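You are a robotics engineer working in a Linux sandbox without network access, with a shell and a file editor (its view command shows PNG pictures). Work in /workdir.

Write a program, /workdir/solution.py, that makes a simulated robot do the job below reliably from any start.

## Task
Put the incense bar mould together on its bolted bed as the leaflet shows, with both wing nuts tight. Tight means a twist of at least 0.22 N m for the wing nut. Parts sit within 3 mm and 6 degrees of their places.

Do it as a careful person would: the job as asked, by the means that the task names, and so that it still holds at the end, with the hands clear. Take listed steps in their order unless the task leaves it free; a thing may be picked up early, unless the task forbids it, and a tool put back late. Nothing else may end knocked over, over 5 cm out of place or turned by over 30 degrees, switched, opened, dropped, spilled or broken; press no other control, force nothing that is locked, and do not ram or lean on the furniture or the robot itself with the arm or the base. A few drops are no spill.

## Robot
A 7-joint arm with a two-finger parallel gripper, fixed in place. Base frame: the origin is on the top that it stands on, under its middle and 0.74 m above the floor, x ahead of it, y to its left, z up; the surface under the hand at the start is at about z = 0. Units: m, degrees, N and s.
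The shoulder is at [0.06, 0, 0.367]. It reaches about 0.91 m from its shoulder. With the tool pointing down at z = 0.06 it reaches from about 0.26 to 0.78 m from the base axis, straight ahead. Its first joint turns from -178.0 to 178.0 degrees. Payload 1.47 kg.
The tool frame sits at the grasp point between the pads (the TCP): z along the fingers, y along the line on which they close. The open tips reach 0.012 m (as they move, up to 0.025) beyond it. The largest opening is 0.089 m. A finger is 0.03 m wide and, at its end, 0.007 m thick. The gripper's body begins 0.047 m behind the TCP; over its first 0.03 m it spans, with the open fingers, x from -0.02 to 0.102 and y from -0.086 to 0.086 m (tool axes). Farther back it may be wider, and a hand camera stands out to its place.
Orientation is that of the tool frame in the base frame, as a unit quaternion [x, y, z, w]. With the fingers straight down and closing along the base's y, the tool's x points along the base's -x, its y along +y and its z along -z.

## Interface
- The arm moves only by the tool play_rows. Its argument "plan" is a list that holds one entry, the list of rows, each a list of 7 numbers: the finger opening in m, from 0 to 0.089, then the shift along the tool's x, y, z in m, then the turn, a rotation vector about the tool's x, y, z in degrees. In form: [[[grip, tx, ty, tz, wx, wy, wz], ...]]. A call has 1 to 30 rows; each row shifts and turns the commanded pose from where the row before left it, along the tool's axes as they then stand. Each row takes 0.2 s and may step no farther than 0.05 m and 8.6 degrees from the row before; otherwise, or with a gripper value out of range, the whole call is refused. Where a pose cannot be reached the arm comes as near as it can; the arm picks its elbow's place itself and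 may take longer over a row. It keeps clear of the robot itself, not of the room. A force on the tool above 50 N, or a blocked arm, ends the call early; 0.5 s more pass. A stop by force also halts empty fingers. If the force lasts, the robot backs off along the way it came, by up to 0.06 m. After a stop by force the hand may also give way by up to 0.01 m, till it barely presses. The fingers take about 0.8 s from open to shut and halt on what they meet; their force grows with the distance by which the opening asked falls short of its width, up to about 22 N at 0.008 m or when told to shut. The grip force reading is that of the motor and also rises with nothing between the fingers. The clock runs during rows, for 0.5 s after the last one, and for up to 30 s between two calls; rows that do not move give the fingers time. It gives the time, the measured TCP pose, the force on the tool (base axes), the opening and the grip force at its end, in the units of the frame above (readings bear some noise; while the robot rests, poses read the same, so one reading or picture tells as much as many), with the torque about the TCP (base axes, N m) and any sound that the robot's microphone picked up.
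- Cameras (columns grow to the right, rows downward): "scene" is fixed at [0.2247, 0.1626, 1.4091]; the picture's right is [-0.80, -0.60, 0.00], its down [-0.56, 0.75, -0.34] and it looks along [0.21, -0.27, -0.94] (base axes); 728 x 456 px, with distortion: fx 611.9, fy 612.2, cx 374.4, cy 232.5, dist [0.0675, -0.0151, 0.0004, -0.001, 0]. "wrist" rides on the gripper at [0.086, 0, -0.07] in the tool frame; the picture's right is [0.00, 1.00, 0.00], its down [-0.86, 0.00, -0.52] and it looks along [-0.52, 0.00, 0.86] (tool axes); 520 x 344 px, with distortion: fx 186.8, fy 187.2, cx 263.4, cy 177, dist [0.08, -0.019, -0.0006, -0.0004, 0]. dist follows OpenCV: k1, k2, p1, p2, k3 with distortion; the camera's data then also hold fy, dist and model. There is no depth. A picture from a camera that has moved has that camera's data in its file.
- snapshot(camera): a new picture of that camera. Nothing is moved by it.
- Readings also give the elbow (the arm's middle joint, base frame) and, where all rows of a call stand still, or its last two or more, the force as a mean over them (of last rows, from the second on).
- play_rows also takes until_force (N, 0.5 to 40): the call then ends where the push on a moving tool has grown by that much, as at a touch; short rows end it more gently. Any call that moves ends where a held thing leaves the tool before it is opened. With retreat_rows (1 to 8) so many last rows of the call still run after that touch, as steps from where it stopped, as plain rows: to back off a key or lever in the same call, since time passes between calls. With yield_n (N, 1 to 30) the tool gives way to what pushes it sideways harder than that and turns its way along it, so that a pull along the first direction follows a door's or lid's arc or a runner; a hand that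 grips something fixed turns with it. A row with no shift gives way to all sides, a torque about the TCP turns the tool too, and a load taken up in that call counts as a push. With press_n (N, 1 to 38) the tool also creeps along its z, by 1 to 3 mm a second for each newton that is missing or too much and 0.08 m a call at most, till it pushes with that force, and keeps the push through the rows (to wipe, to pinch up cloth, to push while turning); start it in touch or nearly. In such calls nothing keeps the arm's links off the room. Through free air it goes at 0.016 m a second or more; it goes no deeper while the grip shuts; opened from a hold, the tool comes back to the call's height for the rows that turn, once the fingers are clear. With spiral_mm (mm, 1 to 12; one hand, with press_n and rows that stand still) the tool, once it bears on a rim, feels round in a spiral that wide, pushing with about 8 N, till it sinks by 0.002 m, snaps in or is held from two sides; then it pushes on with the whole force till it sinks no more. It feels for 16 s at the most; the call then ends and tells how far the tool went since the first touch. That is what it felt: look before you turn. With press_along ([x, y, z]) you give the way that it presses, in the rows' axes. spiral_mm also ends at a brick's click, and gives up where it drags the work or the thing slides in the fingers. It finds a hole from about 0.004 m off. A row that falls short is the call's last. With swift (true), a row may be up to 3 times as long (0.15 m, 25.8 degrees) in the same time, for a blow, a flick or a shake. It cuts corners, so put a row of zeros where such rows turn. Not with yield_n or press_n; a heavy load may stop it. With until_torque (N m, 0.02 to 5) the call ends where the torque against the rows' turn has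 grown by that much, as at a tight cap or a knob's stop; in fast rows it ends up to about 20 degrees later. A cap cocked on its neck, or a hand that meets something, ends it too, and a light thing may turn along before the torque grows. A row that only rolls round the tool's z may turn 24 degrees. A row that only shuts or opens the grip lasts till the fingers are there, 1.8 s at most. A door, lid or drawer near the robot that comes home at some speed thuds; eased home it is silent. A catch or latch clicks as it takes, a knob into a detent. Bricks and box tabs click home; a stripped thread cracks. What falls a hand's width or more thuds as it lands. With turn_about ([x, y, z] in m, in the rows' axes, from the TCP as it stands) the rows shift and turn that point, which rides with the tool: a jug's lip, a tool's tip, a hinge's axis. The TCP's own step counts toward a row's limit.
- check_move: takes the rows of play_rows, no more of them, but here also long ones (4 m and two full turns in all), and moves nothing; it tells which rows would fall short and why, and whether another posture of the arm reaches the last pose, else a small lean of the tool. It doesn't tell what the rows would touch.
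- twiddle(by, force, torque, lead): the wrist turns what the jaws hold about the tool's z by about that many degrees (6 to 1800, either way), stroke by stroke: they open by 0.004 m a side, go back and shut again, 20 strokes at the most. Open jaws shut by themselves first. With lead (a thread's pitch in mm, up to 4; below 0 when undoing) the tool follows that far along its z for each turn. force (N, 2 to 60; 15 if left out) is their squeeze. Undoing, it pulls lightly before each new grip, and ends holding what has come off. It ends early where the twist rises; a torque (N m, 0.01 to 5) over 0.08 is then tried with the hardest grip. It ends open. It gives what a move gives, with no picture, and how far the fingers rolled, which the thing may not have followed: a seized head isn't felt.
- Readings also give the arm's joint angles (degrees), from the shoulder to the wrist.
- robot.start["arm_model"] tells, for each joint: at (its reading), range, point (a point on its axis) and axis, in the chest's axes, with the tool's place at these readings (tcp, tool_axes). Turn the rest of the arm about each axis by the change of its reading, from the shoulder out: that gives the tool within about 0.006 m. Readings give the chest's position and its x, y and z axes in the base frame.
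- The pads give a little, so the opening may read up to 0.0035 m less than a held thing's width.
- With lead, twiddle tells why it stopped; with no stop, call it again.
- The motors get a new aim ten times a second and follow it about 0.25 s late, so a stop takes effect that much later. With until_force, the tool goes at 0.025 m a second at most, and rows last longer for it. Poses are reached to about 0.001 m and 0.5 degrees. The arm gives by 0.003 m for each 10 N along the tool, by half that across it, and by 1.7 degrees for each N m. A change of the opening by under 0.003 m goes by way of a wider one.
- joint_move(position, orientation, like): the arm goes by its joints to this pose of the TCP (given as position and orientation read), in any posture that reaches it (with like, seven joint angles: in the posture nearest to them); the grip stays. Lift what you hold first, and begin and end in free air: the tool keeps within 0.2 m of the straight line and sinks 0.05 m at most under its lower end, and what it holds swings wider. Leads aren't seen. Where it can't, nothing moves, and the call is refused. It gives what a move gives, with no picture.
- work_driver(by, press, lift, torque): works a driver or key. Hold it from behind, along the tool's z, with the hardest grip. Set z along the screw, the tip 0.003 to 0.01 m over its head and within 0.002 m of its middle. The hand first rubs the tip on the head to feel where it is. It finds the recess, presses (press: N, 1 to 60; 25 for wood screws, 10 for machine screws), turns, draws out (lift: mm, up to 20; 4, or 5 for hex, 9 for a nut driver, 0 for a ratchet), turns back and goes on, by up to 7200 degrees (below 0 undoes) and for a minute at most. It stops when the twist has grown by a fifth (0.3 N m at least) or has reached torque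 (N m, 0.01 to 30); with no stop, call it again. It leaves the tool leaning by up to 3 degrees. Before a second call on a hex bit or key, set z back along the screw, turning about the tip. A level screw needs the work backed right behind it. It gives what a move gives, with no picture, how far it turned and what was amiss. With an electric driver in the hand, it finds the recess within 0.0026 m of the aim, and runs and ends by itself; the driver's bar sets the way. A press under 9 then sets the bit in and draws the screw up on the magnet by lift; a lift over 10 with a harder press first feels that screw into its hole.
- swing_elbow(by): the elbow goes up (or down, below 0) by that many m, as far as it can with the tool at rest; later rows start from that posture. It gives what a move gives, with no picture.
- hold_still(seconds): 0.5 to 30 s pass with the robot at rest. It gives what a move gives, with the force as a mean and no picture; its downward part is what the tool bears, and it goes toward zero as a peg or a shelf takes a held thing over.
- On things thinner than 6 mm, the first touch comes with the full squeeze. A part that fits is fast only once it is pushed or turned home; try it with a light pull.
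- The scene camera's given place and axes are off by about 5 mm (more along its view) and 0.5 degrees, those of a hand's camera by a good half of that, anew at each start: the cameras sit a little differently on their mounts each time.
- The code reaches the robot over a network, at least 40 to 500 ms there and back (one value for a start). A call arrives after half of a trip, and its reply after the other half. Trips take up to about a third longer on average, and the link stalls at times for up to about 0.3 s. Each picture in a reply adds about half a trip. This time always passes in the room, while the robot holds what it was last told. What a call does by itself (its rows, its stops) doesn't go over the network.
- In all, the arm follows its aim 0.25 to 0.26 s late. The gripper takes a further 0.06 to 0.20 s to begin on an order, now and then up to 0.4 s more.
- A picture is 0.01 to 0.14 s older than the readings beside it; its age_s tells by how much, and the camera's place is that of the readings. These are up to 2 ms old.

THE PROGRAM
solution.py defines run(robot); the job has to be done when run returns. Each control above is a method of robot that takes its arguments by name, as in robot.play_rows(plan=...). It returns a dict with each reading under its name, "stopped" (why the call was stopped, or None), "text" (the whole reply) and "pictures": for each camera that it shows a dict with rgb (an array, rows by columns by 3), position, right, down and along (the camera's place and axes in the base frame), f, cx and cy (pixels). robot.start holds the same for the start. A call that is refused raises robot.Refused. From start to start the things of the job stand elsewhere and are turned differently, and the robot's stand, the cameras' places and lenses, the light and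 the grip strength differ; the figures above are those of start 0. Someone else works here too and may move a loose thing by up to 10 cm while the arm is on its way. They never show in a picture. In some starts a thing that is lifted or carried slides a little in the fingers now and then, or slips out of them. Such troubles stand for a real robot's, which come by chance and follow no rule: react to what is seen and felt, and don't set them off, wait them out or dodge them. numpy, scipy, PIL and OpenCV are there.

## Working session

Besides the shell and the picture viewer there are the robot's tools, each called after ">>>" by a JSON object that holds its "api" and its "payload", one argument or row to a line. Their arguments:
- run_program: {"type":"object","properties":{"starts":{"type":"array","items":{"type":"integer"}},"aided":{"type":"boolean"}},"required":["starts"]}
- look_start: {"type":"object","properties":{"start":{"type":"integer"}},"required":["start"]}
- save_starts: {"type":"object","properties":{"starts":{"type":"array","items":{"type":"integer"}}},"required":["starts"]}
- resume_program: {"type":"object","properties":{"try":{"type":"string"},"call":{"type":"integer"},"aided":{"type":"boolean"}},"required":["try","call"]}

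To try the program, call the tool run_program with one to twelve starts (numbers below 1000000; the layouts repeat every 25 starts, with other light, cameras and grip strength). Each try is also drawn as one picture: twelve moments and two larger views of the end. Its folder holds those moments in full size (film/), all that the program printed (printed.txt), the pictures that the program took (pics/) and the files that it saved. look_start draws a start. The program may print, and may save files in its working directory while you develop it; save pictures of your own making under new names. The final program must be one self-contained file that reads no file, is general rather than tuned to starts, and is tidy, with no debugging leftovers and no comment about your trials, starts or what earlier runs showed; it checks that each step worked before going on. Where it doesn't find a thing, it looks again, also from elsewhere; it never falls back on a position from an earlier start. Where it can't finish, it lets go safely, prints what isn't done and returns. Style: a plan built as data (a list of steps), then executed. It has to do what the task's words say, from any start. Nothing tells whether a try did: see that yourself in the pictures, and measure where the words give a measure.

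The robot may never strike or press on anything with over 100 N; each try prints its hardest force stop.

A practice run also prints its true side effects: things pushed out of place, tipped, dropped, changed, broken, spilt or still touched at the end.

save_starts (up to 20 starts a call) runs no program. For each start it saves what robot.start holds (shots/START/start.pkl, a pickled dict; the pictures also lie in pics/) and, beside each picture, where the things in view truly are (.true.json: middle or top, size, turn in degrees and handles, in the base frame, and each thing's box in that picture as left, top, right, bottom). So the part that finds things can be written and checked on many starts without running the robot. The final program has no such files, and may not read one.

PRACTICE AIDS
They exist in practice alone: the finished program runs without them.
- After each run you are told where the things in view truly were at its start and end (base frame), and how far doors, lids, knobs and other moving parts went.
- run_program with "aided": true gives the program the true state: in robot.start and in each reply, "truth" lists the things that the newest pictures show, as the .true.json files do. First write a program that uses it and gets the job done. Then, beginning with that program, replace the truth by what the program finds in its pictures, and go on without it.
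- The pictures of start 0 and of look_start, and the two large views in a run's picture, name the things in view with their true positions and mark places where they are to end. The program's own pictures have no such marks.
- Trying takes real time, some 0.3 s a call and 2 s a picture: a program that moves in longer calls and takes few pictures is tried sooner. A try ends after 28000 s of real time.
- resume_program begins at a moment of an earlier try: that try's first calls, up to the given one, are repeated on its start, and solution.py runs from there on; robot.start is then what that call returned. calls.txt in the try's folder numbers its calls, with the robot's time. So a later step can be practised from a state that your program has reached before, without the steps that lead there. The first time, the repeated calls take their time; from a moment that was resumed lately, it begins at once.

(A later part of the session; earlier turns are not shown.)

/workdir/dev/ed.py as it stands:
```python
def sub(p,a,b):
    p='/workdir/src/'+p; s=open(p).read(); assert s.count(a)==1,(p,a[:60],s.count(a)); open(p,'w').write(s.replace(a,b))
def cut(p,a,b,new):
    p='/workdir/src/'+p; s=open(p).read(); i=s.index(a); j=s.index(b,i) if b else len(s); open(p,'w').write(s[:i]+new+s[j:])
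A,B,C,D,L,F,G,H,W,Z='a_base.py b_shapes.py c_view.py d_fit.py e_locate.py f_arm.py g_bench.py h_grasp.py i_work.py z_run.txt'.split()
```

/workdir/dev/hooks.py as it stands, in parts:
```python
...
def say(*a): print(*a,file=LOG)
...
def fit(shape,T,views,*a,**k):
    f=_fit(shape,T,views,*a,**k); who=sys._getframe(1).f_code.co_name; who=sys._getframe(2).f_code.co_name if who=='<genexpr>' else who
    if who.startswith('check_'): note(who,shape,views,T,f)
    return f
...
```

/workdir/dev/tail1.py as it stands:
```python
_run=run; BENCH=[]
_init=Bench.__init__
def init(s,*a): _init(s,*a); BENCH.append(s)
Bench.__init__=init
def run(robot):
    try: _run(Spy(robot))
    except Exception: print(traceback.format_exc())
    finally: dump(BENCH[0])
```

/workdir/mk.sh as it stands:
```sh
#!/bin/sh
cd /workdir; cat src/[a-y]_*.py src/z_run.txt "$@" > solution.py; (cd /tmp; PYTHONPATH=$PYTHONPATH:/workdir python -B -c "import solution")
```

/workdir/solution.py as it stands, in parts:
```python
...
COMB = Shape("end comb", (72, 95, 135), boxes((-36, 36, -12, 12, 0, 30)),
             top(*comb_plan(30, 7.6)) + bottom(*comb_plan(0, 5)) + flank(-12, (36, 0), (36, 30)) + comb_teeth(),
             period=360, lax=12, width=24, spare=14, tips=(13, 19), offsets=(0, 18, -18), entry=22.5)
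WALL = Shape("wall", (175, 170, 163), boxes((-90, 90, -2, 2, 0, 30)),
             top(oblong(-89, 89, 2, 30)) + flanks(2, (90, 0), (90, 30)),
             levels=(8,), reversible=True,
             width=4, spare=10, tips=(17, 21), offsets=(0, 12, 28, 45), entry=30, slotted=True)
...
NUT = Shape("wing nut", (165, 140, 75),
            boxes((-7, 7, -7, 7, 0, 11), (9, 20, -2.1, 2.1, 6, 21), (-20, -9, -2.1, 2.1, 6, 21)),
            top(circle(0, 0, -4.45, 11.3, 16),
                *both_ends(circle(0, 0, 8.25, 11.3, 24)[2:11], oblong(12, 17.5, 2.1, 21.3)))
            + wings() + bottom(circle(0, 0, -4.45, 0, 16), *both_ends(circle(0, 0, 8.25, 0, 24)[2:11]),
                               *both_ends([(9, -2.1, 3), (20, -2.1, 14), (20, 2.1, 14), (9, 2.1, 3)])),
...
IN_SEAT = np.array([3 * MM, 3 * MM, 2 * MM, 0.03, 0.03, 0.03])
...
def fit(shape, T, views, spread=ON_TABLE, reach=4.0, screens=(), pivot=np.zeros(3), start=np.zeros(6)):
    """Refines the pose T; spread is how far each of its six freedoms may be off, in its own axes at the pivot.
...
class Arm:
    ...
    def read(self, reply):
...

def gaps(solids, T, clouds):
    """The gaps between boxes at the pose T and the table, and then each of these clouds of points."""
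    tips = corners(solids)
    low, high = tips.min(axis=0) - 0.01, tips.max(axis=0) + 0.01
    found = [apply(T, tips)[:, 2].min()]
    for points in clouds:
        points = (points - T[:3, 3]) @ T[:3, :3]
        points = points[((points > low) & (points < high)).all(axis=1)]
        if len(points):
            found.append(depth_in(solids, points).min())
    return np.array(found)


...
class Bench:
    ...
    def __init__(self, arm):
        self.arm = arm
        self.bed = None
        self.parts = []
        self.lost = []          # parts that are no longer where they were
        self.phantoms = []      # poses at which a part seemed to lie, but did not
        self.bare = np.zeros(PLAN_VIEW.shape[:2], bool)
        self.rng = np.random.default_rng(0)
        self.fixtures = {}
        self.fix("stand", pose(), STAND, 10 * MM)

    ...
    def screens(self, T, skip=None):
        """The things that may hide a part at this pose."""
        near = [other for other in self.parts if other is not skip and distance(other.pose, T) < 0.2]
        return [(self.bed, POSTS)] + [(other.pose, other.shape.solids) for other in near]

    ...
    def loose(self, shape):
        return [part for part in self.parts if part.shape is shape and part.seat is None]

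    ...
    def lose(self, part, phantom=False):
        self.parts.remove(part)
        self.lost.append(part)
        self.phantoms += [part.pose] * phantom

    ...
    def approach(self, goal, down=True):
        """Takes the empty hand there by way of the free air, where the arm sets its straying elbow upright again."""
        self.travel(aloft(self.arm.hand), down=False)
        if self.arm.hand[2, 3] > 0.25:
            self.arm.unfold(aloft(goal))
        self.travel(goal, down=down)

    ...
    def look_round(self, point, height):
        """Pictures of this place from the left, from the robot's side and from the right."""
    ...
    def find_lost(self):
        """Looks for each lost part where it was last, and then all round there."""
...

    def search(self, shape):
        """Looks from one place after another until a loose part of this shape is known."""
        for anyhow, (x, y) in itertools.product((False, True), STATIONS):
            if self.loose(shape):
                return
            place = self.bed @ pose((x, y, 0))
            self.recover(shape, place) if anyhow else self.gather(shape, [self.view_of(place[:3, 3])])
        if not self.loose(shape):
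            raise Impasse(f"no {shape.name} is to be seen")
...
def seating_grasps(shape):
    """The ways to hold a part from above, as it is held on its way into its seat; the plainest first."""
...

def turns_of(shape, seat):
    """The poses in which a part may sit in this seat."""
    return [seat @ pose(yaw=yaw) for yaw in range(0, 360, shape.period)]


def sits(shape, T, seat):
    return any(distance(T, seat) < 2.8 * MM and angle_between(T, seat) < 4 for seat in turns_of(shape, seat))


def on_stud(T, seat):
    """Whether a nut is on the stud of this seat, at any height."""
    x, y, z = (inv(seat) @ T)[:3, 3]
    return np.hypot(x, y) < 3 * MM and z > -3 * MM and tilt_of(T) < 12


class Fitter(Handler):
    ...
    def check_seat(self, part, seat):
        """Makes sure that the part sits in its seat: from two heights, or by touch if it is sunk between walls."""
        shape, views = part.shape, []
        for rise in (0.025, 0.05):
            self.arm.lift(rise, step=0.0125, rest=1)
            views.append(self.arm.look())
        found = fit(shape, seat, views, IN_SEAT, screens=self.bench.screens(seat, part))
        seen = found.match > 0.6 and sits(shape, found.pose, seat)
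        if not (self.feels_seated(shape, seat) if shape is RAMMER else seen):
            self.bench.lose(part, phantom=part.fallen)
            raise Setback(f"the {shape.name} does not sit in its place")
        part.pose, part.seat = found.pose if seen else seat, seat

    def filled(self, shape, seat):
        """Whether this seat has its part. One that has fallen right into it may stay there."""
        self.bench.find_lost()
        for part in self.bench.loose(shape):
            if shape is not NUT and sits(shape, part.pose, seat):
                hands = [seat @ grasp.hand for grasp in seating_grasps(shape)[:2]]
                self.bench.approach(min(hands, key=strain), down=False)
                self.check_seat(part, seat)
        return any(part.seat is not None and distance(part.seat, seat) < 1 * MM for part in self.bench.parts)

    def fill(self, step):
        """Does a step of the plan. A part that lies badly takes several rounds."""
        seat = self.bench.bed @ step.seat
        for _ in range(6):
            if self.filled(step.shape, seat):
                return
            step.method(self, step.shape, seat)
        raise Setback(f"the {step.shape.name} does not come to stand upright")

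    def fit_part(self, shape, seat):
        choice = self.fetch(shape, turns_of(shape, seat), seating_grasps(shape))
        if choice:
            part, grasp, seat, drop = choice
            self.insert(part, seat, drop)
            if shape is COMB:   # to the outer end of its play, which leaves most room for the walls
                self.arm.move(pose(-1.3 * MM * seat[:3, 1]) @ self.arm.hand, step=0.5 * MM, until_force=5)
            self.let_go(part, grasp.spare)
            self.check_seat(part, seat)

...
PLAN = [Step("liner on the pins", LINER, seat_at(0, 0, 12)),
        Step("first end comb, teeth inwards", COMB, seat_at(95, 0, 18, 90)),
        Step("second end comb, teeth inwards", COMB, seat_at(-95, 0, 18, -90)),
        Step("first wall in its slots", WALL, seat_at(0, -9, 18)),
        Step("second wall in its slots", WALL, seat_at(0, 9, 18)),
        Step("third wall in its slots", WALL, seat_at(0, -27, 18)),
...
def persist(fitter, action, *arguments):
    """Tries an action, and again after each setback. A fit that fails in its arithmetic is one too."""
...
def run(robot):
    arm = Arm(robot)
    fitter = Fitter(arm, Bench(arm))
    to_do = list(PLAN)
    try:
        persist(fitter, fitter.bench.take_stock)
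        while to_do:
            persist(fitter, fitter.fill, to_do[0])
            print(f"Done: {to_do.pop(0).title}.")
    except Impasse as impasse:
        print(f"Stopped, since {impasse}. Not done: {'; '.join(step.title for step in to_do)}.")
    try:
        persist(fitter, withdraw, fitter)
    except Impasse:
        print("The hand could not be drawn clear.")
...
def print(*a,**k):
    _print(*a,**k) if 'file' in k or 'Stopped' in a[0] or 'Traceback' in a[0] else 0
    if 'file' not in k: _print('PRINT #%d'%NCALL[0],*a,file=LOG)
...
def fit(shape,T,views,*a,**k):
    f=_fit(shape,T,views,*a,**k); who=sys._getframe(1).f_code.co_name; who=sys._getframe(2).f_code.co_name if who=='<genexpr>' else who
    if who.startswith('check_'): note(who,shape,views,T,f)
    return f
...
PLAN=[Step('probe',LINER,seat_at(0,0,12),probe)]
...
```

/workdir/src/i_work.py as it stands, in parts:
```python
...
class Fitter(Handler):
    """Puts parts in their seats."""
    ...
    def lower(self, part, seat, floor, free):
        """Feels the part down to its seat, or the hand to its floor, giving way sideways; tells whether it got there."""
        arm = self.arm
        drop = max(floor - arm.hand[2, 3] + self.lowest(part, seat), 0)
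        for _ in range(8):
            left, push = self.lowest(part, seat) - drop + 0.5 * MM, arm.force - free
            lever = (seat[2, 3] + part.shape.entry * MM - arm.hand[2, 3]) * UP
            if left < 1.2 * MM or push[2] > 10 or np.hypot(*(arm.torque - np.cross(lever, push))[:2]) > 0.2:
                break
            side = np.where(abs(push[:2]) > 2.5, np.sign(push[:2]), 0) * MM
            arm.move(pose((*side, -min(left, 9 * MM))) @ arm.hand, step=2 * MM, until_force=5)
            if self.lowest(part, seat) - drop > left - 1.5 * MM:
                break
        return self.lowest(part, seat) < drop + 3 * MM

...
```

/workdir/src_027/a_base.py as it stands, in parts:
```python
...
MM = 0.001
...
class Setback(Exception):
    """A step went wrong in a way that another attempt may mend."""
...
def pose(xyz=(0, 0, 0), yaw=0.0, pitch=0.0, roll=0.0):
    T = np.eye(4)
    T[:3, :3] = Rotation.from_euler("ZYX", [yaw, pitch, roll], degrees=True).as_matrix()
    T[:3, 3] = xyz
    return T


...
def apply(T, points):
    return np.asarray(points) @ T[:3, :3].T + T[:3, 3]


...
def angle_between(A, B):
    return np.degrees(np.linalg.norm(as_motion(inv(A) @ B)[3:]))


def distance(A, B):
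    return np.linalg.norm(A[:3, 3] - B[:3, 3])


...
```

```bash
cd /workdir; cat > /tmp/e.py <<'EOF'
exec(open('/workdir/dev/ed.py').read())
sub(G,'''        self.phantoms = []      # poses at which a part seemed to lie, but did not
''','''        self.phantoms = []      # poses at which a part seemed to lie, but did not
        self.doubtful = False   # whether a part may have left its seat
''')
cut(W,'def turns_of(shape, seat):','def on_stud(','')
sub(G,'''def gaps(solids, T, clouds):''','''def turns_of(shape, seat):
    """The poses in which a part may sit in this seat."""
    return [seat @ pose(yaw=yaw) for yaw in range(0, 360, shape.period)]


def sits(shape, T, seat):
    return any(distance(T, seat) < 2.8 * MM and angle_between(T, seat) < 4 for seat in turns_of(shape, seat))


def gaps(solids, T, clouds):''')
sub(G,'''    def search(self, shape):''','''    def strays(self, views):
        """The combs and walls that these pictures show to have left their seats."""
        seated = [part for part in self.parts if part.seat is not None and part.shape in (COMB, WALL)]
        fits = [fit(part.shape, part.seat, views, IN_SEAT, 2.5, self.screens(part.seat, part)) for part in seated]
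        return [part for part, found in zip(seated, fits)
                if found.seen > 0.6 and (found.match < 0.4 or not sits(part.shape, found.pose, part.seat))]

    def review(self):
        """Finds the lost parts. If the mould is in doubt, looks at it from three sides and gives up its strays."""
        self.find_lost()
        if self.doubtful:
            for part in self.strays(self.look_round(apply(self.bed, (0, 0, 0.03)), 0.26)):
                self.lose(part)
            self.doubtful = False
            self.find_lost()

    def search(self, shape):''')
sub(W,'''        part.pose, part.seat = found.pose if seen else seat, seat
''','''        self.bench.doubtful |= bool(self.bench.strays(views))
        part.pose, part.seat = found.pose if seen else seat, seat
''')
cut(W,'    def filled(self, shape, seat):','    def fit_part(','''    def filled(self, shape, seat):
        """Whether this seat has its part. One that has fallen right into it may stay there."""
        for part in self.bench.loose(shape):
            if shape is not NUT and sits(shape, part.pose, seat):
                hands = [seat @ grasp.hand for grasp in seating_grasps(shape)[:2]]
                self.bench.approach(min(hands, key=strain), down=False)
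                self.check_seat(part, seat)
        return any(part.seat is not None and distance(part.seat, seat) < 1 * MM for part in self.bench.parts)

    def complete(self, steps):
        """Does those of these steps that are not done, in their order. A part that lies badly takes several rounds."""
        bench = self.bench
        for _ in range(8):
            bench.review()
            step = next((step for step in steps if not self.filled(step.shape, bench.bed @ step.seat)), None)
            if step is None:
                return
            step.method(self, step.shape, bench.bed @ step.seat)
        raise Setback(f"the {step.shape.name} does not come to stand upright")

''')
sub(W,'''        """Feels the part down to its seat, or the hand to its floor, giving way sideways; tells whether it got there."""''',
'''        """Feels the part down to its seat or the hand to its floor, giving way sideways; tells whether it did."""''')
cut(Z,'    to_do = list(PLAN)','    try:\n        persist(fitter, withdraw','''    done = 0
    try:
        persist(fitter, fitter.bench.take_stock)
        for step in PLAN:
            persist(fitter, fitter.complete, PLAN[:done + 1])
            print(f"Done: {step.title}.")
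            done += 1
    except Impasse as impasse:
        print(f"Stopped, since {impasse}. Not done: {'; '.join(step.title for step in PLAN[done:])}.")
''')
EOF
python /tmp/e.py; ./mk.sh; awk 'length>120{print FILENAME": "FNR}' src/*; python -m pyflakes solution.py; cat src/a_base.py src/c_view.py
```

```text
"""Assembles the incense bar mould on its bolted bed, in the order of its leaflet.

All seeing is done with the wrist camera: known shapes are fitted to its pictures, on the
table, in the fingers and again in their seats. Poses are 4x4 matrices in metres; the
drawings of the parts and of the hand are in millimetres.
"""
import itertools
from dataclasses import dataclass, field

import cv2
import numpy as np
from scipy import ndimage
from scipy.optimize import least_squares
from scipy.spatial import cKDTree
from scipy.spatial.transform import Rotation

MM = 0.001
UP = np.array([0.0, 0.0, 1.0])


class Setback(Exception):
    """A step went wrong in a way that another attempt may mend."""


class Impasse(Exception):
    """A step cannot be done."""


# ---------------------------------------------------------------- poses

def pose(xyz=(0, 0, 0), yaw=0.0, pitch=0.0, roll=0.0):
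    T = np.eye(4)
    T[:3, :3] = Rotation.from_euler("ZYX", [yaw, pitch, roll], degrees=True).as_matrix()
    T[:3, 3] = xyz
    return T


def motion(v):
    """The pose for a shift v[:3] (m) and a rotation vector v[3:] (rad)."""
    T = np.eye(4)
    T[:3, :3] = Rotation.from_rotvec(v[3:6]).as_matrix()
    T[:3, 3] = v[:3]
    return T


def as_motion(T):
    return np.r_[T[:3, 3], Rotation.from_matrix(T[:3, :3]).as_rotvec()]


def inv(T):
    return np.linalg.inv(T)


def apply(T, points):
    return np.asarray(points) @ T[:3, :3].T + T[:3, 3]


def raised(T, dz):
    return pose((0, 0, dz)) @ T


def yaw_of(T):
    return np.degrees(np.arctan2(T[1, 0], T[0, 0]))


def tilt_of(T):
    """The angle between a pose's z and the upright."""
    return np.degrees(np.arccos(np.clip(T[2, 2], -1, 1)))


def wrap(angle, period=360.0):
    return (angle + period / 2) % period - period / 2


def angle_between(A, B):
    return np.degrees(np.linalg.norm(as_motion(inv(A) @ B)[3:]))


def distance(A, B):
    return np.linalg.norm(A[:3, 3] - B[:3, 3])


def swing(a, b):
    """The shortest turn that brings the unit vector a onto b, as a rotation vector."""
    axis = np.cross(a, b)
    sine = np.linalg.norm(axis)
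    return axis * np.arctan2(sine, np.dot(a, b)) / max(sine, 1e-12)


def turn(vector):
    return motion(np.r_[0, 0, 0, vector])


def backed(hand, gap):
    """The hand's pose, drawn back along its fingers."""
    return hand @ pose((0, 0, -gap))


def hand_pose(xyz, yaw, lean=0.0):
    """Fingers down, the camera's side towards yaw; a lean swings the tips to that side."""
    return pose(xyz, yaw, -lean, 180.0)


# ---------------------------------------------------------------- pictures

MOUNT = np.array([[0.0, -0.8563, -0.5165, 0.08625],
                  [1.0, 0.0, 0.0, 0.0],
                  [0.0, -0.5165, 0.8563, -0.06995],
                  [0.0, 0.0, 0.0, 1.0]])


class Lens:
    """What the wrist camera's pictures share."""

    def __init__(self):
        self.mount = MOUNT                  # its pose on the hand, as its data have it
        self.error = np.eye(4)              # by how much its data are off
        self.gain = np.ones(3, np.float32)  # what undoes its colour cast


class View:
    """A wrist picture with the poses of the camera and of the hand."""

    def __init__(self, picture, lens, opening):
        self.lens, self.opening = lens, opening
        self.raw = np.asarray(picture["rgb"], np.float32)
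        self.size = np.array(self.raw.shape[1::-1])
        self.focus = np.array([picture["f"], picture.get("fy", picture["f"])])
        self.centre = np.array([picture["cx"], picture["cy"]])
        self.dist = np.array(picture.get("dist", np.zeros(5)), float)
        axes = np.column_stack([picture[k] for k in ("right", "down", "along")])
        self.given = np.eye(4)
        self.given[:3, :3] = Rotation.from_matrix(axes).as_matrix()
        self.given[:3, 3] = picture["position"]

    @property
    def hand(self):
        return self.given @ inv(self.lens.mount)

    @property
    def camera(self):
        return self.given @ self.lens.error

    @property
    def rgb(self):
        return self.raw * self.lens.gain

    def project(self, points):
        """Pixels of base-frame points; far off the picture for points out of the lens's field."""
        camera = self.camera
        q = (np.asarray(points) - camera[:3, 3]) @ camera[:3, :3]
        depth = np.maximum(q[..., 2], 1e-4)
        x, y = q[..., 0] / depth, q[..., 1] / depth
        r = x * x + y * y
        k1, k2, p1, p2, k3 = self.dist
        gain = 1 + r * (k1 + r * (k2 + r * k3))
        uv = np.stack([x * gain + 2 * p1 * x * y + p2 * (r + 2 * x * x),
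                       y * gain + 2 * p2 * x * y + p1 * (r + 2 * y * y)], -1)
        return np.where((r < 3.2)[..., None], uv * self.focus + self.centre, -1000.0)

    def rays(self, pixels):
        """The directions of these pixels, in the camera's axes."""
        K = np.array([[self.focus[0], 0, self.centre[0]], [0, self.focus[1], self.centre[1]], [0, 0, 1]])
        flat = cv2.undistortPoints(np.asarray(pixels, float)[:, None], K, self.dist) if len(pixels) else []
        return np.c_[np.reshape(flat, (-1, 2)), np.ones(len(flat))]

    def on_plane(self, pixels, z):
        """Where the rays of these pixels meet the level plane at height z."""
        camera = self.camera
        rays = self.rays(pixels) @ camera[:3, :3].T
        return camera[:3, 3] + rays * ((z - camera[2, 3]) / np.minimum(rays[:, 2], -1e-3))[:, None]

    def hidden(self, points):
        """Which of these points the fingers or the gripper's body hide."""
        to_hand = inv(self.hand)
        hand = hand_solids(self.opening + 3.5 * MM)[:11]
        hand[:10] += np.array([[-1.5], [1.5]]) * MM
        return blocked(hand, apply(to_hand, self.camera[:3, 3]), apply(to_hand, points))

    def in_frame(self, pixels, margin):
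        return np.all((pixels > margin) & (pixels < self.size - 1 - margin), axis=-1)


def sample(image, pixels):
    """The image's values at these pixels, which may be an array of any shape."""
    pixels = np.asarray(pixels, np.float32)
    grid = np.resize(pixels, (pixels.size // 512 + 1, 256, 2))
    values = cv2.remap(image.astype(np.float32, copy=False), grid, None, cv2.INTER_LINEAR,
                       borderMode=cv2.BORDER_REPLICATE)
    return np.resize(values, pixels.shape[:-1] + image.shape[2:])


def peaks(image, size, floor):
    """Pixels (column, row) of the local maxima above floor, the highest first."""
    top = (image >= cv2.dilate(image, np.ones((size, size), np.uint8))) & (image > floor)
    rows, columns = np.nonzero(top)
    order = np.argsort(-image[rows, columns])
    return np.c_[columns, rows][order]


def vertex(before, at, after):
    """Offset of a parabola's top from the middle one of three samples."""
    return np.clip(0.5 * (before - after) / np.minimum(before - 2 * at + after, -1e-9), -1, 1)
python3.13: No module named pyflakes
```

```bash
cd /workdir; sed -i "s/if who.startswith('check_'): note/if who.startswith('check_') or who=='strays': note/" dev/hooks.py
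cat > dev/doubt.py <<'EOF'
_cs=Fitter.check_seat
def check_seat(s,part,seat):
    _cs(s,part,seat); n=sum(p.seat is not None for p in s.bench.parts); say('doubtful',s.bench.doubtful)
    if n in (5,7,10,13): s.bench.doubtful=True
Fitter.check_seat=check_seat
EOF
./mk.sh dev/hooks.py dev/doubt.py dev/tail1.py
```

```text
(no output)
```

>>> {"api": "run_program", "payload": {
  "starts": [108,110],
  "aided": true
}}

```text
start 108: the program ran to its end; ended at 1122 s after 596 calls; force stops 0; side effects: none; picture: runs/033_start108/film.png
truly, at the start (base frame, m): mould liner middle [0.151, -0.425, 0.017], turned -175.0 degrees; end comb middle [0.511, -0.124, 0.015], turned -153.0 degrees; end comb middle [0.345, -0.422, 0.015], turned -102.0 degrees; mould wall middle [0.641, -0.215, 0.023], turned 175.0 degrees; mould wall middle [0.639, -0.246, 0.023], turned 175.0 degrees; mould wall middle [0.636, -0.277, 0.023], turned 175.0 degrees; mould wall middle [0.633, -0.308, 0.023], turned 175.0 degrees; rammer middle [0.63, -0.346, 0.032], turned 175.0 degrees; rammer middle [0.627, -0.385, 0.032], turned 175.0 degrees; rammer middle [0.623, -0.425, 0.032], turned 175.0 degrees; press bar middle [0.13, -0.313, 0.006], turned 68.0 degrees; wing nut middle [0.237, -0.294, 0.011], turned 111.0 degrees; wing nut middle [0.216, -0.158, 0.011], turned 156.0 degrees; mould leaflet middle [0.353, -0.579, 0.133], turned -179.0 degrees; long divider middle [-0.11, -0.298, 0.023], turned -180.0 degrees; square incense bar middle [-0.11, -0.36, 0.008], turned -90.0 degrees
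truly, at the end (base frame, m): mould liner middle [0.384, -0.27, 0.015], turned 0.0 degrees; end comb middle [0.29, -0.27, 0.033], turned 180.0 degrees; end comb middle [0.48, -0.269, 0.033], turned -1.0 degrees; mould wall middle [0.384, -0.279, 0.033], turned -180.0 degrees; mould wall middle [0.385, -0.26, 0.033], turned -180.0 degrees; mould wall middle [0.385, -0.296, 0.033], turned -180.0 degrees; mould wall middle [0.384, -0.243, 0.033], turned -180.0 degrees; rammer middle [0.385, -0.288, 0.042], turned -180.0 degrees; rammer middle [0.385, -0.252, 0.042], turned -180.0 degrees; rammer middle [0.385, -0.27, 0.042], turned -180.0 degrees; press bar middle [0.386, -0.269, 0.082], turned 0.0 degrees; wing nut middle [0.385, -0.214, 0.099], turned -157.0 degrees; wing nut middle [0.385, -0.326, 0.099], turned 88.0 degrees; parts rack middle [0.632, -0.32, 0.009], turned 175.0 degrees; mould leaflet middle [0.353, -0.579, 0.133], turned -179.0 degrees
truly, parts that move: brown mailer right inner wall turns from 90 (shut) to 0 (open) degrees: -0 at the start, -0 to -0 on the way, -0 at the end

start 110: the program ran to its end; ended at 1029 s after 576 calls; force stops 0; side effects: none; picture: runs/033_start110/film.png
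truly, at the start (base frame, m): mould liner middle [0.363, -0.231, 0.017], turned -139.0 degrees; end comb middle [0.276, 0.141, 0.015], turned 21.0 degrees; end comb middle [0.272, -0.133, 0.015], turned 11.0 degrees; mould wall middle [0.553, 0.32, 0.023], turned -137.0 degrees; mould wall middle [0.574, 0.297, 0.023], turned -137.0 degrees; mould wall middle [0.595, 0.275, 0.023], turned -137.0 degrees; mould wall middle [0.616, 0.252, 0.023], turned -137.0 degrees; rammer middle [0.642, 0.224, 0.032], turned -137.0 degrees; rammer middle [0.67, 0.195, 0.032], turned -137.0 degrees; rammer middle [0.511, -0.081, 0.024], turned -151.0 degrees; press bar middle [0.195, -0.032, 0.006], turned -147.0 degrees; wing nut middle [0.6, 0.035, 0.011], turned -21.0 degrees; wing nut middle [0.269, 0.05, 0.011], turned -162.0 degrees; mould leaflet middle [0.65, -0.164, 0.133], turned -135.0 degrees
truly, at the end (base frame, m): mould liner middle [0.428, 0.046, 0.015], turned 45.0 degrees; end comb middle [0.495, 0.113, 0.033], turned 45.0 degrees; end comb middle [0.36, -0.022, 0.033], turned -135.0 degrees; mould wall middle [0.408, 0.064, 0.033], turned -135.0 degrees; mould wall middle [0.421, 0.052, 0.033], turned -135.0 degrees; mould wall middle [0.446, 0.027, 0.033], turned -135.0 degrees; mould wall middle [0.433, 0.039, 0.033], turned -135.0 degrees; rammer middle [0.428, 0.046, 0.042], turned -135.0 degrees; rammer middle [0.415, 0.058, 0.042], turned -135.0 degrees; rammer middle [0.44, 0.033, 0.042], turned -135.0 degrees; press bar middle [0.428, 0.045, 0.082], turned -135.0 degrees; wing nut middle [0.388, 0.085, 0.099], turned 74.0 degrees; wing nut middle [0.467, 0.006, 0.099], turned -121.0 degrees; mould leaflet middle [0.65, -0.164, 0.133], turned -135.0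 degrees; parts rack middle [0.625, 0.243, 0.009], turned -137.0 degrees; liner rest middle [0.363, -0.231, 0.007], turned -139.0 degrees
truly, parts that move: brown mailer right inner wall turns from 90 (shut) to 0 (open) degrees: -0 at the start, -0 to -0 on the way, -0 at the end; brown mailer right wall top turns from 90 (shut) to 0 (open) degrees: -0 at the start, -0 to -0 on the way, -0 at the end
```

```bash
cd /workdir; python dev/sm.py 033; for r in 033_start108 033_start110; do grep -E "strays|doubtful|Done" runs/$r/log.txt | sed 's/  fit strays //; s/moved//; s/  */ /g' | awk '/^(wall|end)/{ n=gsub(/,/,","); m=$0; sub(/.* m/,"m",m); split(m,a," "); printf "%s%s:%s/%s ", substr($1,1,1), (n==2?"R":""), substr(a[1],2), substr(a[2],2); next} {print}' | sed 's/PRINT #[0-9]* Done: //' | paste -sd' ' | sed 's/\. /.\n/g'; done
```

```text
033_start108 done 13 t 1122 calls 596 maxJ3 54 J5 46 Fmax (8, 451) 
     #97 the part has slipped in the fingers or out of them. [t0] 
     #184 the part has slipped in the fingers or out of them. [t0]
033_start110 done 13 t 1029 calls 576 maxJ3 62 J5 87 Fmax (6, 407) enterF#196 enterF#203 rel [t0]
doubtful False liner on the pins.
doubtful False first end comb, teeth inwards.
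e:0.95/1.00 doubtful False second end comb, teeth inwards.
e:0.91/1.00 e:0.92/0.38 doubtful False first wall in its slots.
e:0.94/1.00 w:0.93/0.57 e:0.87/0.35 doubtful False eR:0.92/1.00 wR:1.00/1.00 eR:0.92/1.00 wR:1.00/1.00 second wall in its slots.
e:0.92/1.00 w:0.99/0.51 e:0.93/0.31 w:0.99/0.58 doubtful False third wall in its slots.
e:0.96/1.00 w:1.00/0.57 w:1.00/0.69 e:0.90/0.39 w:1.00/0.52 doubtful False eR:0.92/1.00 wR:1.00/1.00 wR:1.00/1.00 wR:1.00/1.00 eR:0.88/1.00 wR:1.00/1.00 fourth wall in its slots.
e:0.94/1.00 w:1.00/1.00 w:0.98/0.91 w:1.00/0.72 e:0.86/0.51 w:1.00/0.65 doubtful False first rammer between the walls.
e:0.92/1.00 w:1.00/0.65 w:1.00/0.51 w:0.99/0.91 e:0.85/0.57 w:0.96/1.00 doubtful False second rammer between the walls.
e:0.93/1.00 w:0.99/0.91 w:1.00/0.60 w:1.00/0.60 e:0.92/0.59 w:1.00/0.65 doubtful False eR:0.92/1.00 wR:1.00/0.93 wR:1.00/0.93 wR:1.00/1.00 eR:0.89/1.00 wR:1.00/0.93 third rammer between the walls.
e:0.95/1.00 w:1.00/0.84 w:1.00/0.85 w:1.00/0.84 e:0.91/1.00 w:1.00/0.84 doubtful False press bar on the studs.
e:0.92/1.00 w:1.00/0.72 w:0.99/0.50 w:0.94/0.80 e:0.81/0.72 w:0.99/0.80 doubtful False first wing nut, tight.
e:0.85/1.00 w:1.00/0.83 w:1.00/0.85 w:1.00/0.63 e:0.82/1.00 w:1.00/0.84 doubtful False eR:0.92/1.00 wR:1.00/0.87 wR:1.00/0.88 wR:0.99/0.90 eR:0.92/1.00 wR:1.00/0.88 second wing nut, tight.
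doubtful False liner on the pins.
doubtful False first end comb, teeth inwards.
e:0.98/0.98 doubtful False second end comb, teeth inwards.
e:0.88/0.43 e:0.89/1.00 doubtful False first wall in its slots.
e:0.80/0.38 e:0.90/1.00 w:1.00/0.53 doubtful False eR:0.83/1.00 eR:0.90/1.00 wR:1.00/1.00 wR:1.00/1.00 second wall in its slots.
e:0.88/0.41 e:0.90/1.00 w:0.82/0.64 w:0.94/0.52 doubtful False third wall in its slots.
e:0.88/0.34 e:0.90/1.00 w:1.00/0.66 w:1.00/0.55 w:1.00/0.47 doubtful False eR:0.78/1.00 eR:0.88/1.00 wR:1.00/1.00 wR:1.00/1.00 wR:1.00/1.00 wR:1.00/1.00 fourth wall in its slots.
e:0.84/0.57 e:0.91/1.00 w:0.97/0.90 w:1.00/0.71 w:1.00/1.00 w:1.00/0.68 doubtful False first rammer between the walls.
e:0.86/0.53 e:0.94/1.00 w:1.00/0.55 w:0.99/0.92 w:1.00/0.69 w:0.96/1.00 doubtful False second rammer between the walls.
e:0.87/0.61 e:0.93/1.00 w:1.00/0.63 w:1.00/0.79 w:0.99/0.90 w:1.00/0.67 doubtful False eR:0.81/1.00 eR:0.88/1.00 wR:1.00/0.93 wR:1.00/1.00 wR:1.00/1.00 wR:1.00/1.00 third rammer between the walls.
e:0.89/0.99 e:0.85/1.00 w:1.00/0.84 w:0.98/0.83 w:1.00/0.84 w:1.00/0.84 doubtful False press bar on the studs.
e:0.84/0.92 e:0.89/1.00 w:1.00/0.65 w:0.91/0.83 w:0.99/0.80 w:0.99/0.80 doubtful False first wing nut, tight.
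e:0.85/0.78 e:0.91/1.00 w:0.96/0.81 w:1.00/0.79 w:0.97/0.81 w:0.99/0.81 doubtful False eR:0.80/1.00 eR:0.89/1.00 wR:1.00/0.88 wR:0.99/0.90 wR:0.99/0.88 wR:0.99/0.88 second wing nut, tight.
```

```bash
cd /workdir; cp -r src src_033; ./mk.sh dev/hooks.py dev/tail1.py
```

```text
(no output)
```

>>> {"api": "run_program", "payload": {
  "starts": [130,131,132,134,136,137,139,140],
  "aided": true
}}

```text
start 130: the program ran to its end; ended at 901 s after 488 calls; force stops 0; side effects: none; picture: runs/034_start130/film.png
truly, at the start (base frame, m): mould liner middle [0.165, -0.375, 0.017], turned 180.0 degrees; end comb middle [0.449, -0.101, 0.015], turned 69.0 degrees; end comb middle [0.221, -0.138, 0.015], turned 179.0 degrees; mould wall middle [0.635, -0.075, 0.023], turned 176.0 degrees; mould wall middle [0.633, -0.106, 0.023], turned 176.0 degrees; mould wall middle [0.631, -0.137, 0.023], turned 176.0 degrees; mould wall middle [0.629, -0.168, 0.023], turned 176.0 degrees; rammer middle [0.626, -0.206, 0.032], turned 176.0 degrees; rammer middle [0.624, -0.246, 0.032], turned 176.0 degrees; rammer middle [0.621, -0.286, 0.032], turned 176.0 degrees; press bar middle [0.064, -0.259, 0.006], turned -154.0 degrees; wing nut middle [0.36, -0.069, 0.011], turned 148.0 degrees; wing nut middle [0.54, -0.359, 0.011], turned 153.0 degrees; mould leaflet middle [0.385, -0.534, 0.133], turned 180.0 degrees; parts rack middle [0.628, -0.18, 0.009], turned 176.0 degrees
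truly, at the end (base frame, m): mould liner middle [0.386, -0.22, 0.015], turned 0.0 degrees; end comb middle [0.48, -0.22, 0.033], turned 0.0 degrees; end comb middle [0.29, -0.22, 0.033], turned -180.0 degrees; mould wall middle [0.385, -0.211, 0.033], turned -180.0 degrees; mould wall middle [0.384, -0.229, 0.033], turned -180.0 degrees; mould wall middle [0.384, -0.246, 0.033], turned -180.0 degrees; mould wall middle [0.384, -0.193, 0.033], turned -180.0 degrees; rammer middle [0.384, -0.22, 0.042], turned -180.0 degrees; rammer middle [0.385, -0.201, 0.042], turned -180.0 degrees; rammer middle [0.386, -0.238, 0.042], turned -180.0 degrees; press bar middle [0.385, -0.219, 0.082], turned 180.0 degrees; wing nut middle [0.385, -0.276, 0.099], turned -158.0 degrees; wing nut middle [0.385, -0.164, 0.099], turned -147.0 degrees; mould leaflet middle [0.385, -0.534, 0.133], turned 180.0 degrees; liner rest middle [0.165, -0.375, 0.007], turned 180.0 degrees; parts rack middle [0.628, -0.179, 0.009], turned 176.0 degrees
truly, parts that move: brown mailer right inner wall turns from 90 (shut) to 0 (open) degrees: -0 at the start, -0 to -0 on the way, -0 at the end; brown mailer right wall top turns from 90 (shut) to 0 (open) degrees: -0 at the start, -0 to -0 on the way, -0 at the end

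start 131: the program ran to its end; ended at 1693 s after 834 calls; force stops 0; side effects: none; picture: runs/034_start131/film.png
truly, at the start (base frame, m): mould liner middle [0.418, 0.172, 0.017], turned -94.0 degrees; end comb middle [0.264, 0.193, 0.015], turned -69.0 degrees; end comb middle [0.398, 0.334, 0.015], turned -101.0 degrees; mould wall middle [0.163, 0.664, 0.023], turned -93.0 degrees; mould wall middle [0.194, 0.662, 0.023], turned -93.0 degrees; mould wall middle [0.225, 0.66, 0.023], turned -93.0 degrees; mould wall middle [0.256, 0.658, 0.023], turned -93.0 degrees; rammer middle [0.294, 0.656, 0.032], turned -93.0 degrees; rammer middle [0.334, 0.654, 0.032], turned -93.0 degrees; rammer middle [0.374, 0.651, 0.032], turned -93.0 degrees; press bar middle [0.282, 0.072, 0.006], turned -74.0 degrees; wing nut middle [0.432, 0.404, 0.011], turned 87.0 degrees; wing nut middle [0.113, 0.339, 0.011], turned -172.0 degrees; parts rack middle [0.268, 0.657, 0.009], turned -93.0 degrees; mould leaflet middle [0.575, 0.384, 0.133], turned -92.0 degrees; liner rest middle [0.418, 0.172, 0.007], turned -94.0 degrees
truly, at the end (base frame, m): mould liner middle [0.27, 0.385, 0.015], turned 90.0 degrees; end comb middle [0.27, 0.48, 0.033], turned 90.0 degrees; end comb middle [0.27, 0.29, 0.033], turned -90.0 degrees; mould wall middle [0.261, 0.385, 0.033], turned -90.0 degrees; mould wall middle [0.244, 0.386, 0.033], turned -90.0 degrees; mould wall middle [0.296, 0.385, 0.033], turned -90.0 degrees; mould wall middle [0.279, 0.386, 0.033], turned -90.0 degrees; rammer middle [0.271, 0.386, 0.042], turned -90.0 degrees; rammer middle [0.252, 0.385, 0.042], turned 90.0 degrees; rammer middle [0.288, 0.384, 0.042], turned -90.0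 degrees; press bar middle [0.269, 0.385, 0.082], turned -90.0 degrees; wing nut middle [0.326, 0.385, 0.099], turned 113.0 degrees; wing nut middle [0.214, 0.385, 0.099], turned -53.0 degrees; mould leaflet middle [0.575, 0.384, 0.133], turned -92.0 degrees; liner rest middle [0.418, 0.172, 0.007], turned -94.0 degrees; parts rack middle [0.269, 0.657, 0.009], turned -93.0 degrees
truly, parts that move: brown mailer right inner wall turns from 90 (shut) to 0 (open) degrees: -0 at the start, -0 to -0 on the way, -0 at the end; brown mailer right wall top turns from 90 (shut) to 0 (open) degrees: -0 at the start, -0 to -0 on the way, -0 at the end

start 132: the program ran to its end; ended at 1075 s after 587 calls; force stops 0; side effects: none; picture: runs/034_start132/film.png
truly, at the start (base frame, m): mould liner middle [0.065, -0.425, 0.017], turned 180.0 degrees; end comb middle [0.075, -0.336, 0.015], turned -154.0 degrees; end comb middle [0.22, -0.08, 0.015], turned 157.0 degrees; mould wall middle [0.575, -0.234, 0.023], turned 180.0 degrees; mould wall middle [0.575, -0.265, 0.023], turned 180.0 degrees; mould wall middle [0.575, -0.296, 0.023], turned 180.0 degrees; mould wall middle [0.575, -0.327, 0.023], turned 180.0 degrees; rammer middle [0.575, -0.365, 0.032], turned 180.0 degrees; rammer middle [0.575, -0.405, 0.032], turned 180.0 degrees; rammer middle [0.575, -0.445, 0.032], turned 180.0 degrees; press bar middle [-0.034, -0.207, 0.006], turned 153.0 degrees; wing nut middle [-0.001, -0.511, 0.011], turned 81.0 degrees; wing nut middle [0.253, -0.391, 0.011], turned -103.0 degrees; mould leaflet middle [0.285, -0.584, 0.133], turned 180.0 degrees
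truly, at the end (base frame, m): mould liner middle [0.285, -0.27, 0.015], turned 0.0 degrees; end comb middle [0.38, -0.269, 0.033], turned 0.0 degrees; end comb middle [0.19, -0.269, 0.033], turned -180.0 degrees; mould wall middle [0.284, -0.278, 0.033], turned -180.0 degrees; mould wall middle [0.285, -0.243, 0.033], turned -180.0 degrees; mould wall middle [0.284, -0.296, 0.033], turned -180.0 degrees; mould wall middle [0.284, -0.261, 0.033], turned -180.0 degrees; rammer middle [0.284, -0.251, 0.042], turned 180.0 degrees; rammer middle [0.286, -0.288, 0.042], turned -180.0 degrees; rammer middle [0.284, -0.269, 0.042], turned -180.0 degrees; press bar middle [0.286, -0.27, 0.082], turned 180.0 degrees; wing nut middle [0.285, -0.326, 0.099], turned -179.0 degrees; wing nut middle [0.285, -0.214, 0.099], turned 12.0 degrees; mould leaflet middle [0.285, -0.584, 0.133], turned 180.0 degrees; liner rest middle [0.065, -0.425, 0.007], turned -180.0 degrees; parts rack middle [0.575, -0.34, 0.009], turned 180.0 degrees
truly, parts that move: brown mailer right inner wall turns from 90 (shut) to 0 (open) degrees: -0 at the start, -0 to -0 on the way, -0 at the end

start 134: the program ran to its end; ended at 896 s after 529 calls; force stops 0; side effects: none; picture: runs/034_start134/film.png
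truly, at the start (base frame, m): mould liner middle [0.417, -0.184, 0.017], turned -135.0 degrees; end comb middle [0.334, 0.16, 0.015], turned -131.0 degrees; end comb middle [0.32, -0.032, 0.015], turned -104.0 degrees; mould wall middle [0.537, 0.361, 0.023], turned -133.0 degrees; mould wall middle [0.56, 0.34, 0.023], turned -133.0 degrees; mould wall middle [0.583, 0.319, 0.023], turned -133.0 degrees; mould wall middle [0.606, 0.298, 0.023], turned -133.0 degrees; rammer middle [0.573, 0.0, 0.024], turned 59.0 degrees; rammer middle [0.663, 0.246, 0.032], turned -133.0 degrees; rammer middle [0.693, 0.218, 0.032], turned -133.0 degrees; press bar middle [0.245, -0.127, 0.006], turned -141.0 degrees; wing nut middle [0.387, -0.121, 0.011], turned -80.0 degrees; wing nut middle [0.275, 0.039, 0.011], turned -56.0 degrees; mould leaflet middle [0.681, -0.135, 0.133], turned -136.0 degrees
truly, at the end (base frame, m): mould liner middle [0.464, 0.081, 0.015], turned 45.0 degrees; end comb middle [0.396, 0.014, 0.033], turned -135.0 degrees; end comb middle [0.53, 0.149, 0.033], turned 45.0 degrees; mould wall middle [0.468, 0.074, 0.033], turned -135.0 degrees; mould wall middle [0.457, 0.087, 0.033], turned -135.0 degrees; mould wall middle [0.444, 0.1, 0.033], turned -135.0 degrees; mould wall middle [0.482, 0.063, 0.033], turned -135.0 degrees; rammer middle [0.452, 0.094, 0.042], turned 45.0 degrees; rammer middle [0.462, 0.081, 0.042], turned -135.0 degrees; rammer middle [0.476, 0.068, 0.042], turned -135.0 degrees; press bar middle [0.463, 0.081, 0.082], turned -135.0 degrees; wing nut middle [0.424, 0.121, 0.099], turned 78.0 degrees; wing nut middle [0.503, 0.042, 0.099], turned 62.0 degrees; mould leaflet middle [0.681, -0.135, 0.133], turned -136.0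 degrees; liner rest middle [0.417, -0.184, 0.007], turned -135.0 degrees; parts rack middle [0.615, 0.29, 0.009], turned -133.0 degrees
truly, parts that move: brown mailer right inner wall turns from 90 (shut) to 0 (open) degrees: -0 at the start, -0 to -0 on the way, -0 at the end; brown mailer right wall top turns from 90 (shut) to 0 (open) degrees: -0 at the start, -0 to -0 on the way, -0 at the end

start 136: the program ran to its end; ended at 896 s after 522 calls; force stops 0; side effects: none; picture: runs/034_start136/film.png
truly, at the start (base frame, m): mould liner middle [0.364, -0.151, 0.017], turned -133.0 degrees; end comb middle [0.243, 0.049, 0.015], turned -145.0 degrees; end comb middle [0.225, -0.006, 0.015], turned -132.0 degrees; mould wall middle [0.548, 0.386, 0.023], turned -148.0 degrees; mould wall middle [0.565, 0.36, 0.023], turned -148.0 degrees; mould wall middle [0.581, 0.333, 0.023], turned -148.0 degrees; mould wall middle [0.598, 0.307, 0.023], turned -148.0 degrees; rammer middle [0.309, 0.227, 0.024], turned -101.0 degrees; rammer middle [0.539, 0.033, 0.024], turned -110.0 degrees; rammer middle [0.66, 0.207, 0.032], turned -148.0 degrees; press bar middle [0.204, -0.095, 0.006], turned -120.0 degrees; wing nut middle [0.29, -0.013, 0.011], turned 126.0 degrees; wing nut middle [0.325, -0.091, 0.011], turned 77.0 degrees; mould leaflet middle [0.6, -0.136, 0.133], turned -134.0 degrees; parts rack middle [0.604, 0.297, 0.009], turned -148.0 degrees
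truly, at the end (base frame, m): mould liner middle [0.428, 0.116, 0.015], turned -135.0 degrees; end comb middle [0.494, 0.184, 0.033], turned 45.0 degrees; end comb middle [0.36, 0.049, 0.033], turned -135.0 degrees; mould wall middle [0.446, 0.098, 0.033], turned -135.0 degrees; mould wall middle [0.433, 0.11, 0.033], turned -135.0 degrees; mould wall middle [0.42, 0.122, 0.033], turned -135.0 degrees; mould wall middle [0.408, 0.135, 0.033], turned -135.0 degrees; rammer middle [0.415, 0.129, 0.042], turned -135.0 degrees; rammer middle [0.441, 0.104, 0.042], turned -135.0 degrees; rammer middle [0.427, 0.116, 0.042], turned -135.0 degrees; press bar middle [0.429, 0.116, 0.082], turned -135.0 degrees; wing nut middle [0.467, 0.077, 0.099], turned 158.0 degrees; wing nut middle [0.388, 0.156, 0.099], turned -94.0 degrees; mould leaflet middle [0.6, -0.136, 0.133], turned -134.0 degrees; liner rest middle [0.364, -0.151, 0.007], turned -133.0 degrees; parts rack middle [0.604, 0.297, 0.009], turned -148.0 degrees
truly, parts that move: brown mailer right inner wall turns from 90 (shut) to 0 (open) degrees: -0 at the start, -0 to -0 on the way, -0 at the end; brown mailer right wall top turns from 90 (shut) to 0 (open) degrees: -0 at the start, -0 to -0 on the way, -0 at the end

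start 137: the program ran to its end; ended at 1310 s after 680 calls; force stops 0; side effects: none; picture: runs/034_start137/film.png
truly, at the start (base frame, m): mould liner middle [0.418, -0.178, 0.017], turned -139.0 degrees; end comb middle [0.553, -0.018, 0.015], turned 78.0 degrees; end comb middle [0.359, 0.252, 0.015], turned -151.0 degrees; mould wall middle [0.598, 0.313, 0.023], turned -123.0 degrees; mould wall middle [0.624, 0.296, 0.023], turned -123.0 degrees; mould wall middle [0.65, 0.279, 0.023], turned -123.0 degrees; mould wall middle [0.676, 0.263, 0.023], turned -123.0 degrees; rammer middle [0.708, 0.242, 0.032], turned -123.0 degrees; rammer middle [0.411, 0.179, 0.024], turned 50.0 degrees; rammer middle [0.894, 0.106, 0.024], turned 67.0 degrees; press bar middle [0.262, -0.128, 0.006], turned -113.0 degrees; wing nut middle [0.279, -0.025, 0.011], turned 158.0 degrees; wing nut middle [0.262, 0.086, 0.011], turned -8.0 degrees
truly, at the end (base frame, m): mould liner middle [0.463, 0.081, 0.015], turned -135.0 degrees; end comb middle [0.53, 0.149, 0.033], turned 45.0 degrees; end comb middle [0.395, 0.014, 0.033], turned -135.0 degrees; mould wall middle [0.469, 0.074, 0.033], turned -135.0 degrees; mould wall middle [0.456, 0.087, 0.033], turned -135.0 degrees; mould wall middle [0.481, 0.062, 0.033], turned -135.0 degrees; mould wall middle [0.444, 0.099, 0.033], turned -135.0 degrees; rammer middle [0.464, 0.082, 0.042], turned -135.0 degrees; rammer middle [0.476, 0.069, 0.042], turned 45.0 degrees; rammer middle [0.451, 0.094, 0.042], turned 45.0 degrees; press bar middle [0.463, 0.082, 0.082], turned -135.0 degrees; wing nut middle [0.503, 0.042, 0.099], turned -116.0 degrees; wing nut middle [0.424, 0.121, 0.099],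 turned 79.0 degrees; mould leaflet middle [0.674, -0.141, 0.133], turned -134.0 degrees; liner rest middle [0.418, -0.178, 0.007], turned -139.0 degrees; parts rack middle [0.553, 0.282, 0.009], turned -121.0 degrees
truly, parts that move: brown mailer right inner wall turns from 90 (shut) to 0 (open) degrees: -0 at the start, -0 to -0 on the way, -0 at the end; brown mailer right wall top turns from 90 (shut) to 0 (open) degrees: -0 at the start, -0 to -0 on the way, -0 at the end; brown mailer right lid wing turns from 90 (shut) to 0 (open) degrees: 0 at the start, 0 to 0 on the way, 0 at the end

start 139: the program ran to its end; ended at 881 s after 484 calls; force stops 0; side effects: none; picture: runs/034_start139/film.png
truly, at the start (base frame, m): mould liner middle [0.218, -0.375, 0.017], turned 157.0 degrees; end comb middle [0.418, -0.102, 0.015], turned 18.0 degrees; end comb middle [0.193, -0.165, 0.015], turned -161.0 degrees; mould wall middle [0.634, -0.22, 0.023], turned -180.0 degrees; mould wall middle [0.634, -0.251, 0.023], turned -180.0 degrees; mould wall middle [0.635, -0.282, 0.023], turned -180.0 degrees; mould wall middle [0.635, -0.313, 0.023], turned -180.0 degrees; rammer middle [0.599, -0.092, 0.024], turned -11.0 degrees; rammer middle [0.635, -0.391, 0.032], turned -180.0 degrees; rammer middle [0.635, -0.431, 0.032], turned -180.0 degrees; press bar middle [0.038, -0.199, 0.006], turned 171.0 degrees; wing nut middle [0.299, -0.094, 0.011], turned -49.0 degrees; parts rack middle [0.635, -0.325, 0.009], turned -180.0 degrees
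truly, at the end (base frame, m): mould liner middle [0.386, -0.271, 0.015], turned 180.0 degrees; end comb middle [0.48, -0.271, 0.033], turned 0.0 degrees; end comb middle [0.29, -0.271, 0.033], turned 180.0 degrees; mould wall middle [0.385, -0.296, 0.033], turned 180.0 degrees; mould wall middle [0.384, -0.28, 0.033], turned 180.0 degrees; mould wall middle [0.384, -0.261, 0.033], turned -180.0 degrees; mould wall middle [0.385, -0.244, 0.033], turned 180.0 degrees; rammer middle [0.385, -0.288, 0.042], turned 0.0 degrees; rammer middle [0.384, -0.252, 0.042], turned 180.0 degrees; rammer middle [0.385, -0.271, 0.042], turned 180.0 degrees; press bar middle [0.386, -0.271, 0.082], turned -180.0 degrees; wing nut middle [0.385, -0.214, 0.099], turned 26.0 degrees; wing nut middle [0.385, -0.326, 0.099], turned 178.0 degrees; mould leaflet middle [0.372, -0.581, 0.133], turned 180.0 degrees; liner rest middle [0.218, -0.375, 0.007], turned 157.0 degrees; parts rack middle [0.635, -0.325, 0.009], turned -180.0 degrees
truly, parts that move: brown mailer right inner wall turns from 90 (shut) to 0 (open) degrees: -0 at the start, -0 to -0 on the way, -0 at the end; brown mailer right wall top turns from 90 (shut) to 0 (open) degrees: -0 at the start, -0 to -0 on the way, -0 at the end

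start 140: the program ran to its end; ended at 992 s after 513 calls; force stops 0; side effects: none; picture: runs/034_start140/film.png
truly, at the start (base frame, m): mould liner middle [0.168, -0.345, 0.017], turned 176.0 degrees; end comb middle [0.354, -0.117, 0.015], turned -79.0 degrees; end comb middle [0.17, -0.142, 0.015], turned -152.0 degrees; mould wall middle [0.689, -0.093, 0.023], turned 177.0 degrees; mould wall middle [0.688, -0.124, 0.023], turned 177.0 degrees; mould wall middle [0.686, -0.155, 0.023], turned 177.0 degrees; mould wall middle [0.684, -0.186, 0.023], turned 177.0 degrees; rammer middle [0.682, -0.224, 0.032], turned 177.0 degrees; rammer middle [0.68, -0.264, 0.032], turned 177.0 degrees; rammer middle [0.678, -0.304, 0.032], turned 177.0 degrees; press bar middle [0.092, -0.201, 0.006], turned -179.0 degrees; wing nut middle [0.442, -0.348, 0.011], turned -36.0 degrees; wing nut middle [0.333, -0.376, 0.011], turned 76.0 degrees; mould leaflet middle [0.435, -0.534, 0.133], turned 180.0 degrees; parts rack middle [0.683, -0.198, 0.009], turned 177.0 degrees
truly, at the end (base frame, m): mould liner middle [0.434, -0.22, 0.015], turned 0.0 degrees; end comb middle [0.53, -0.22, 0.033], turned 0.0 degrees; end comb middle [0.34, -0.22, 0.033], turned 180.0 degrees; mould wall middle [0.434, -0.229, 0.033], turned -180.0 degrees; mould wall middle [0.434, -0.246, 0.033], turned -180.0 degrees; mould wall middle [0.434, -0.211, 0.033], turned 180.0 degrees; mould wall middle [0.434, -0.193, 0.033], turned -180.0 degrees; rammer middle [0.434, -0.238, 0.042], turned -180.0 degrees; rammer middle [0.436, -0.202, 0.042], turned -180.0 degrees; rammer middle [0.434, -0.22, 0.042], turned 180.0 degrees; press bar middle [0.436, -0.221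, 0.082], turned 180.0 degrees; wing nut middle [0.435, -0.276, 0.099], turned 22.0 degrees; wing nut middle [0.435, -0.164, 0.099], turned -141.0 degrees; mould leaflet middle [0.435, -0.534, 0.133], turned 180.0 degrees; parts rack middle [0.683, -0.198, 0.009], turned 177.0 degrees; liner rest middle [0.168, -0.345, 0.007], turned 176.0 degrees
truly, parts that move: brown mailer right inner wall turns from 90 (shut) to 0 (open) degrees: -0 at the start, -0 to -0 on the way, -0 at the end; brown mailer right wall top turns from 90 (shut) to 0 (open) degrees: -0 at the start, -0 to -0 on the way, -0 at the end
```

```bash
cd /workdir; python dev/sm.py 034
```

```text
034_start130 done 13 t 901 calls 488 maxJ3 55 J5 70 Fmax (7, 432) enterF#120
034_start131 done 13 t 1693 calls 834 maxJ3 59 J5 48 Fmax (9, 692) enterF#74 lowerF#145 lowerF#155 enterF#189 enterF#200 lowerF#210 
     #211 the wall does not go in. [t0] enterF#254 lowerF#357 enterF#396 
     #428 the part has slipped in the fingers or out of them. [t91] rel [t90] rel [t90] rel 
     #497 the rammer is not where it was. [t90] rel [t0] enterF#590 enterF#596 
     #633 the part has slipped in the fingers or out of them. [t0]
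034_start132 done 13 t 1075 calls 587 maxJ3 66 J5 55 Fmax (7, 485) 
     #74 the part has slipped in the fingers or out of them. [t0] rel [t0] enterF#260 
     #398 the part has slipped in the fingers or out of them. [t0]
034_start134 done 13 t 896 calls 529 maxJ3 58 J5 61 Fmax (6, 487) enterF#208 rel [t0]
034_start136 done 13 t 896 calls 522 maxJ3 40 J5 67 Fmax (8, 422) enterF#65 enterF#70 
     #98 the part has slipped in the fingers or out of them. [t0]
034_start137 done 13 t 1310 calls 680 maxJ3 48 J5 45 Fmax (7, 660) enterF#99 enterF#104 
     #197 the part has slipped in the fingers or out of them. [t6] rel 
     #309 the part has slipped in the fingers or out of them. [t94] rel [t0] rel 
     #376 the rammer is not where it was. [NOT m0.31] [NOT m0.36] [NOT m0.33] [t0 m0.78] rel [t0] rel [t0]
034_start139 done 13 t 881 calls 484 maxJ3 61 J5 102 Fmax (5, 429) enterF#174
034_start140 done 13 t 992 calls 513 maxJ3 61 J5 52 Fmax (8, 452) rel [t0]
```

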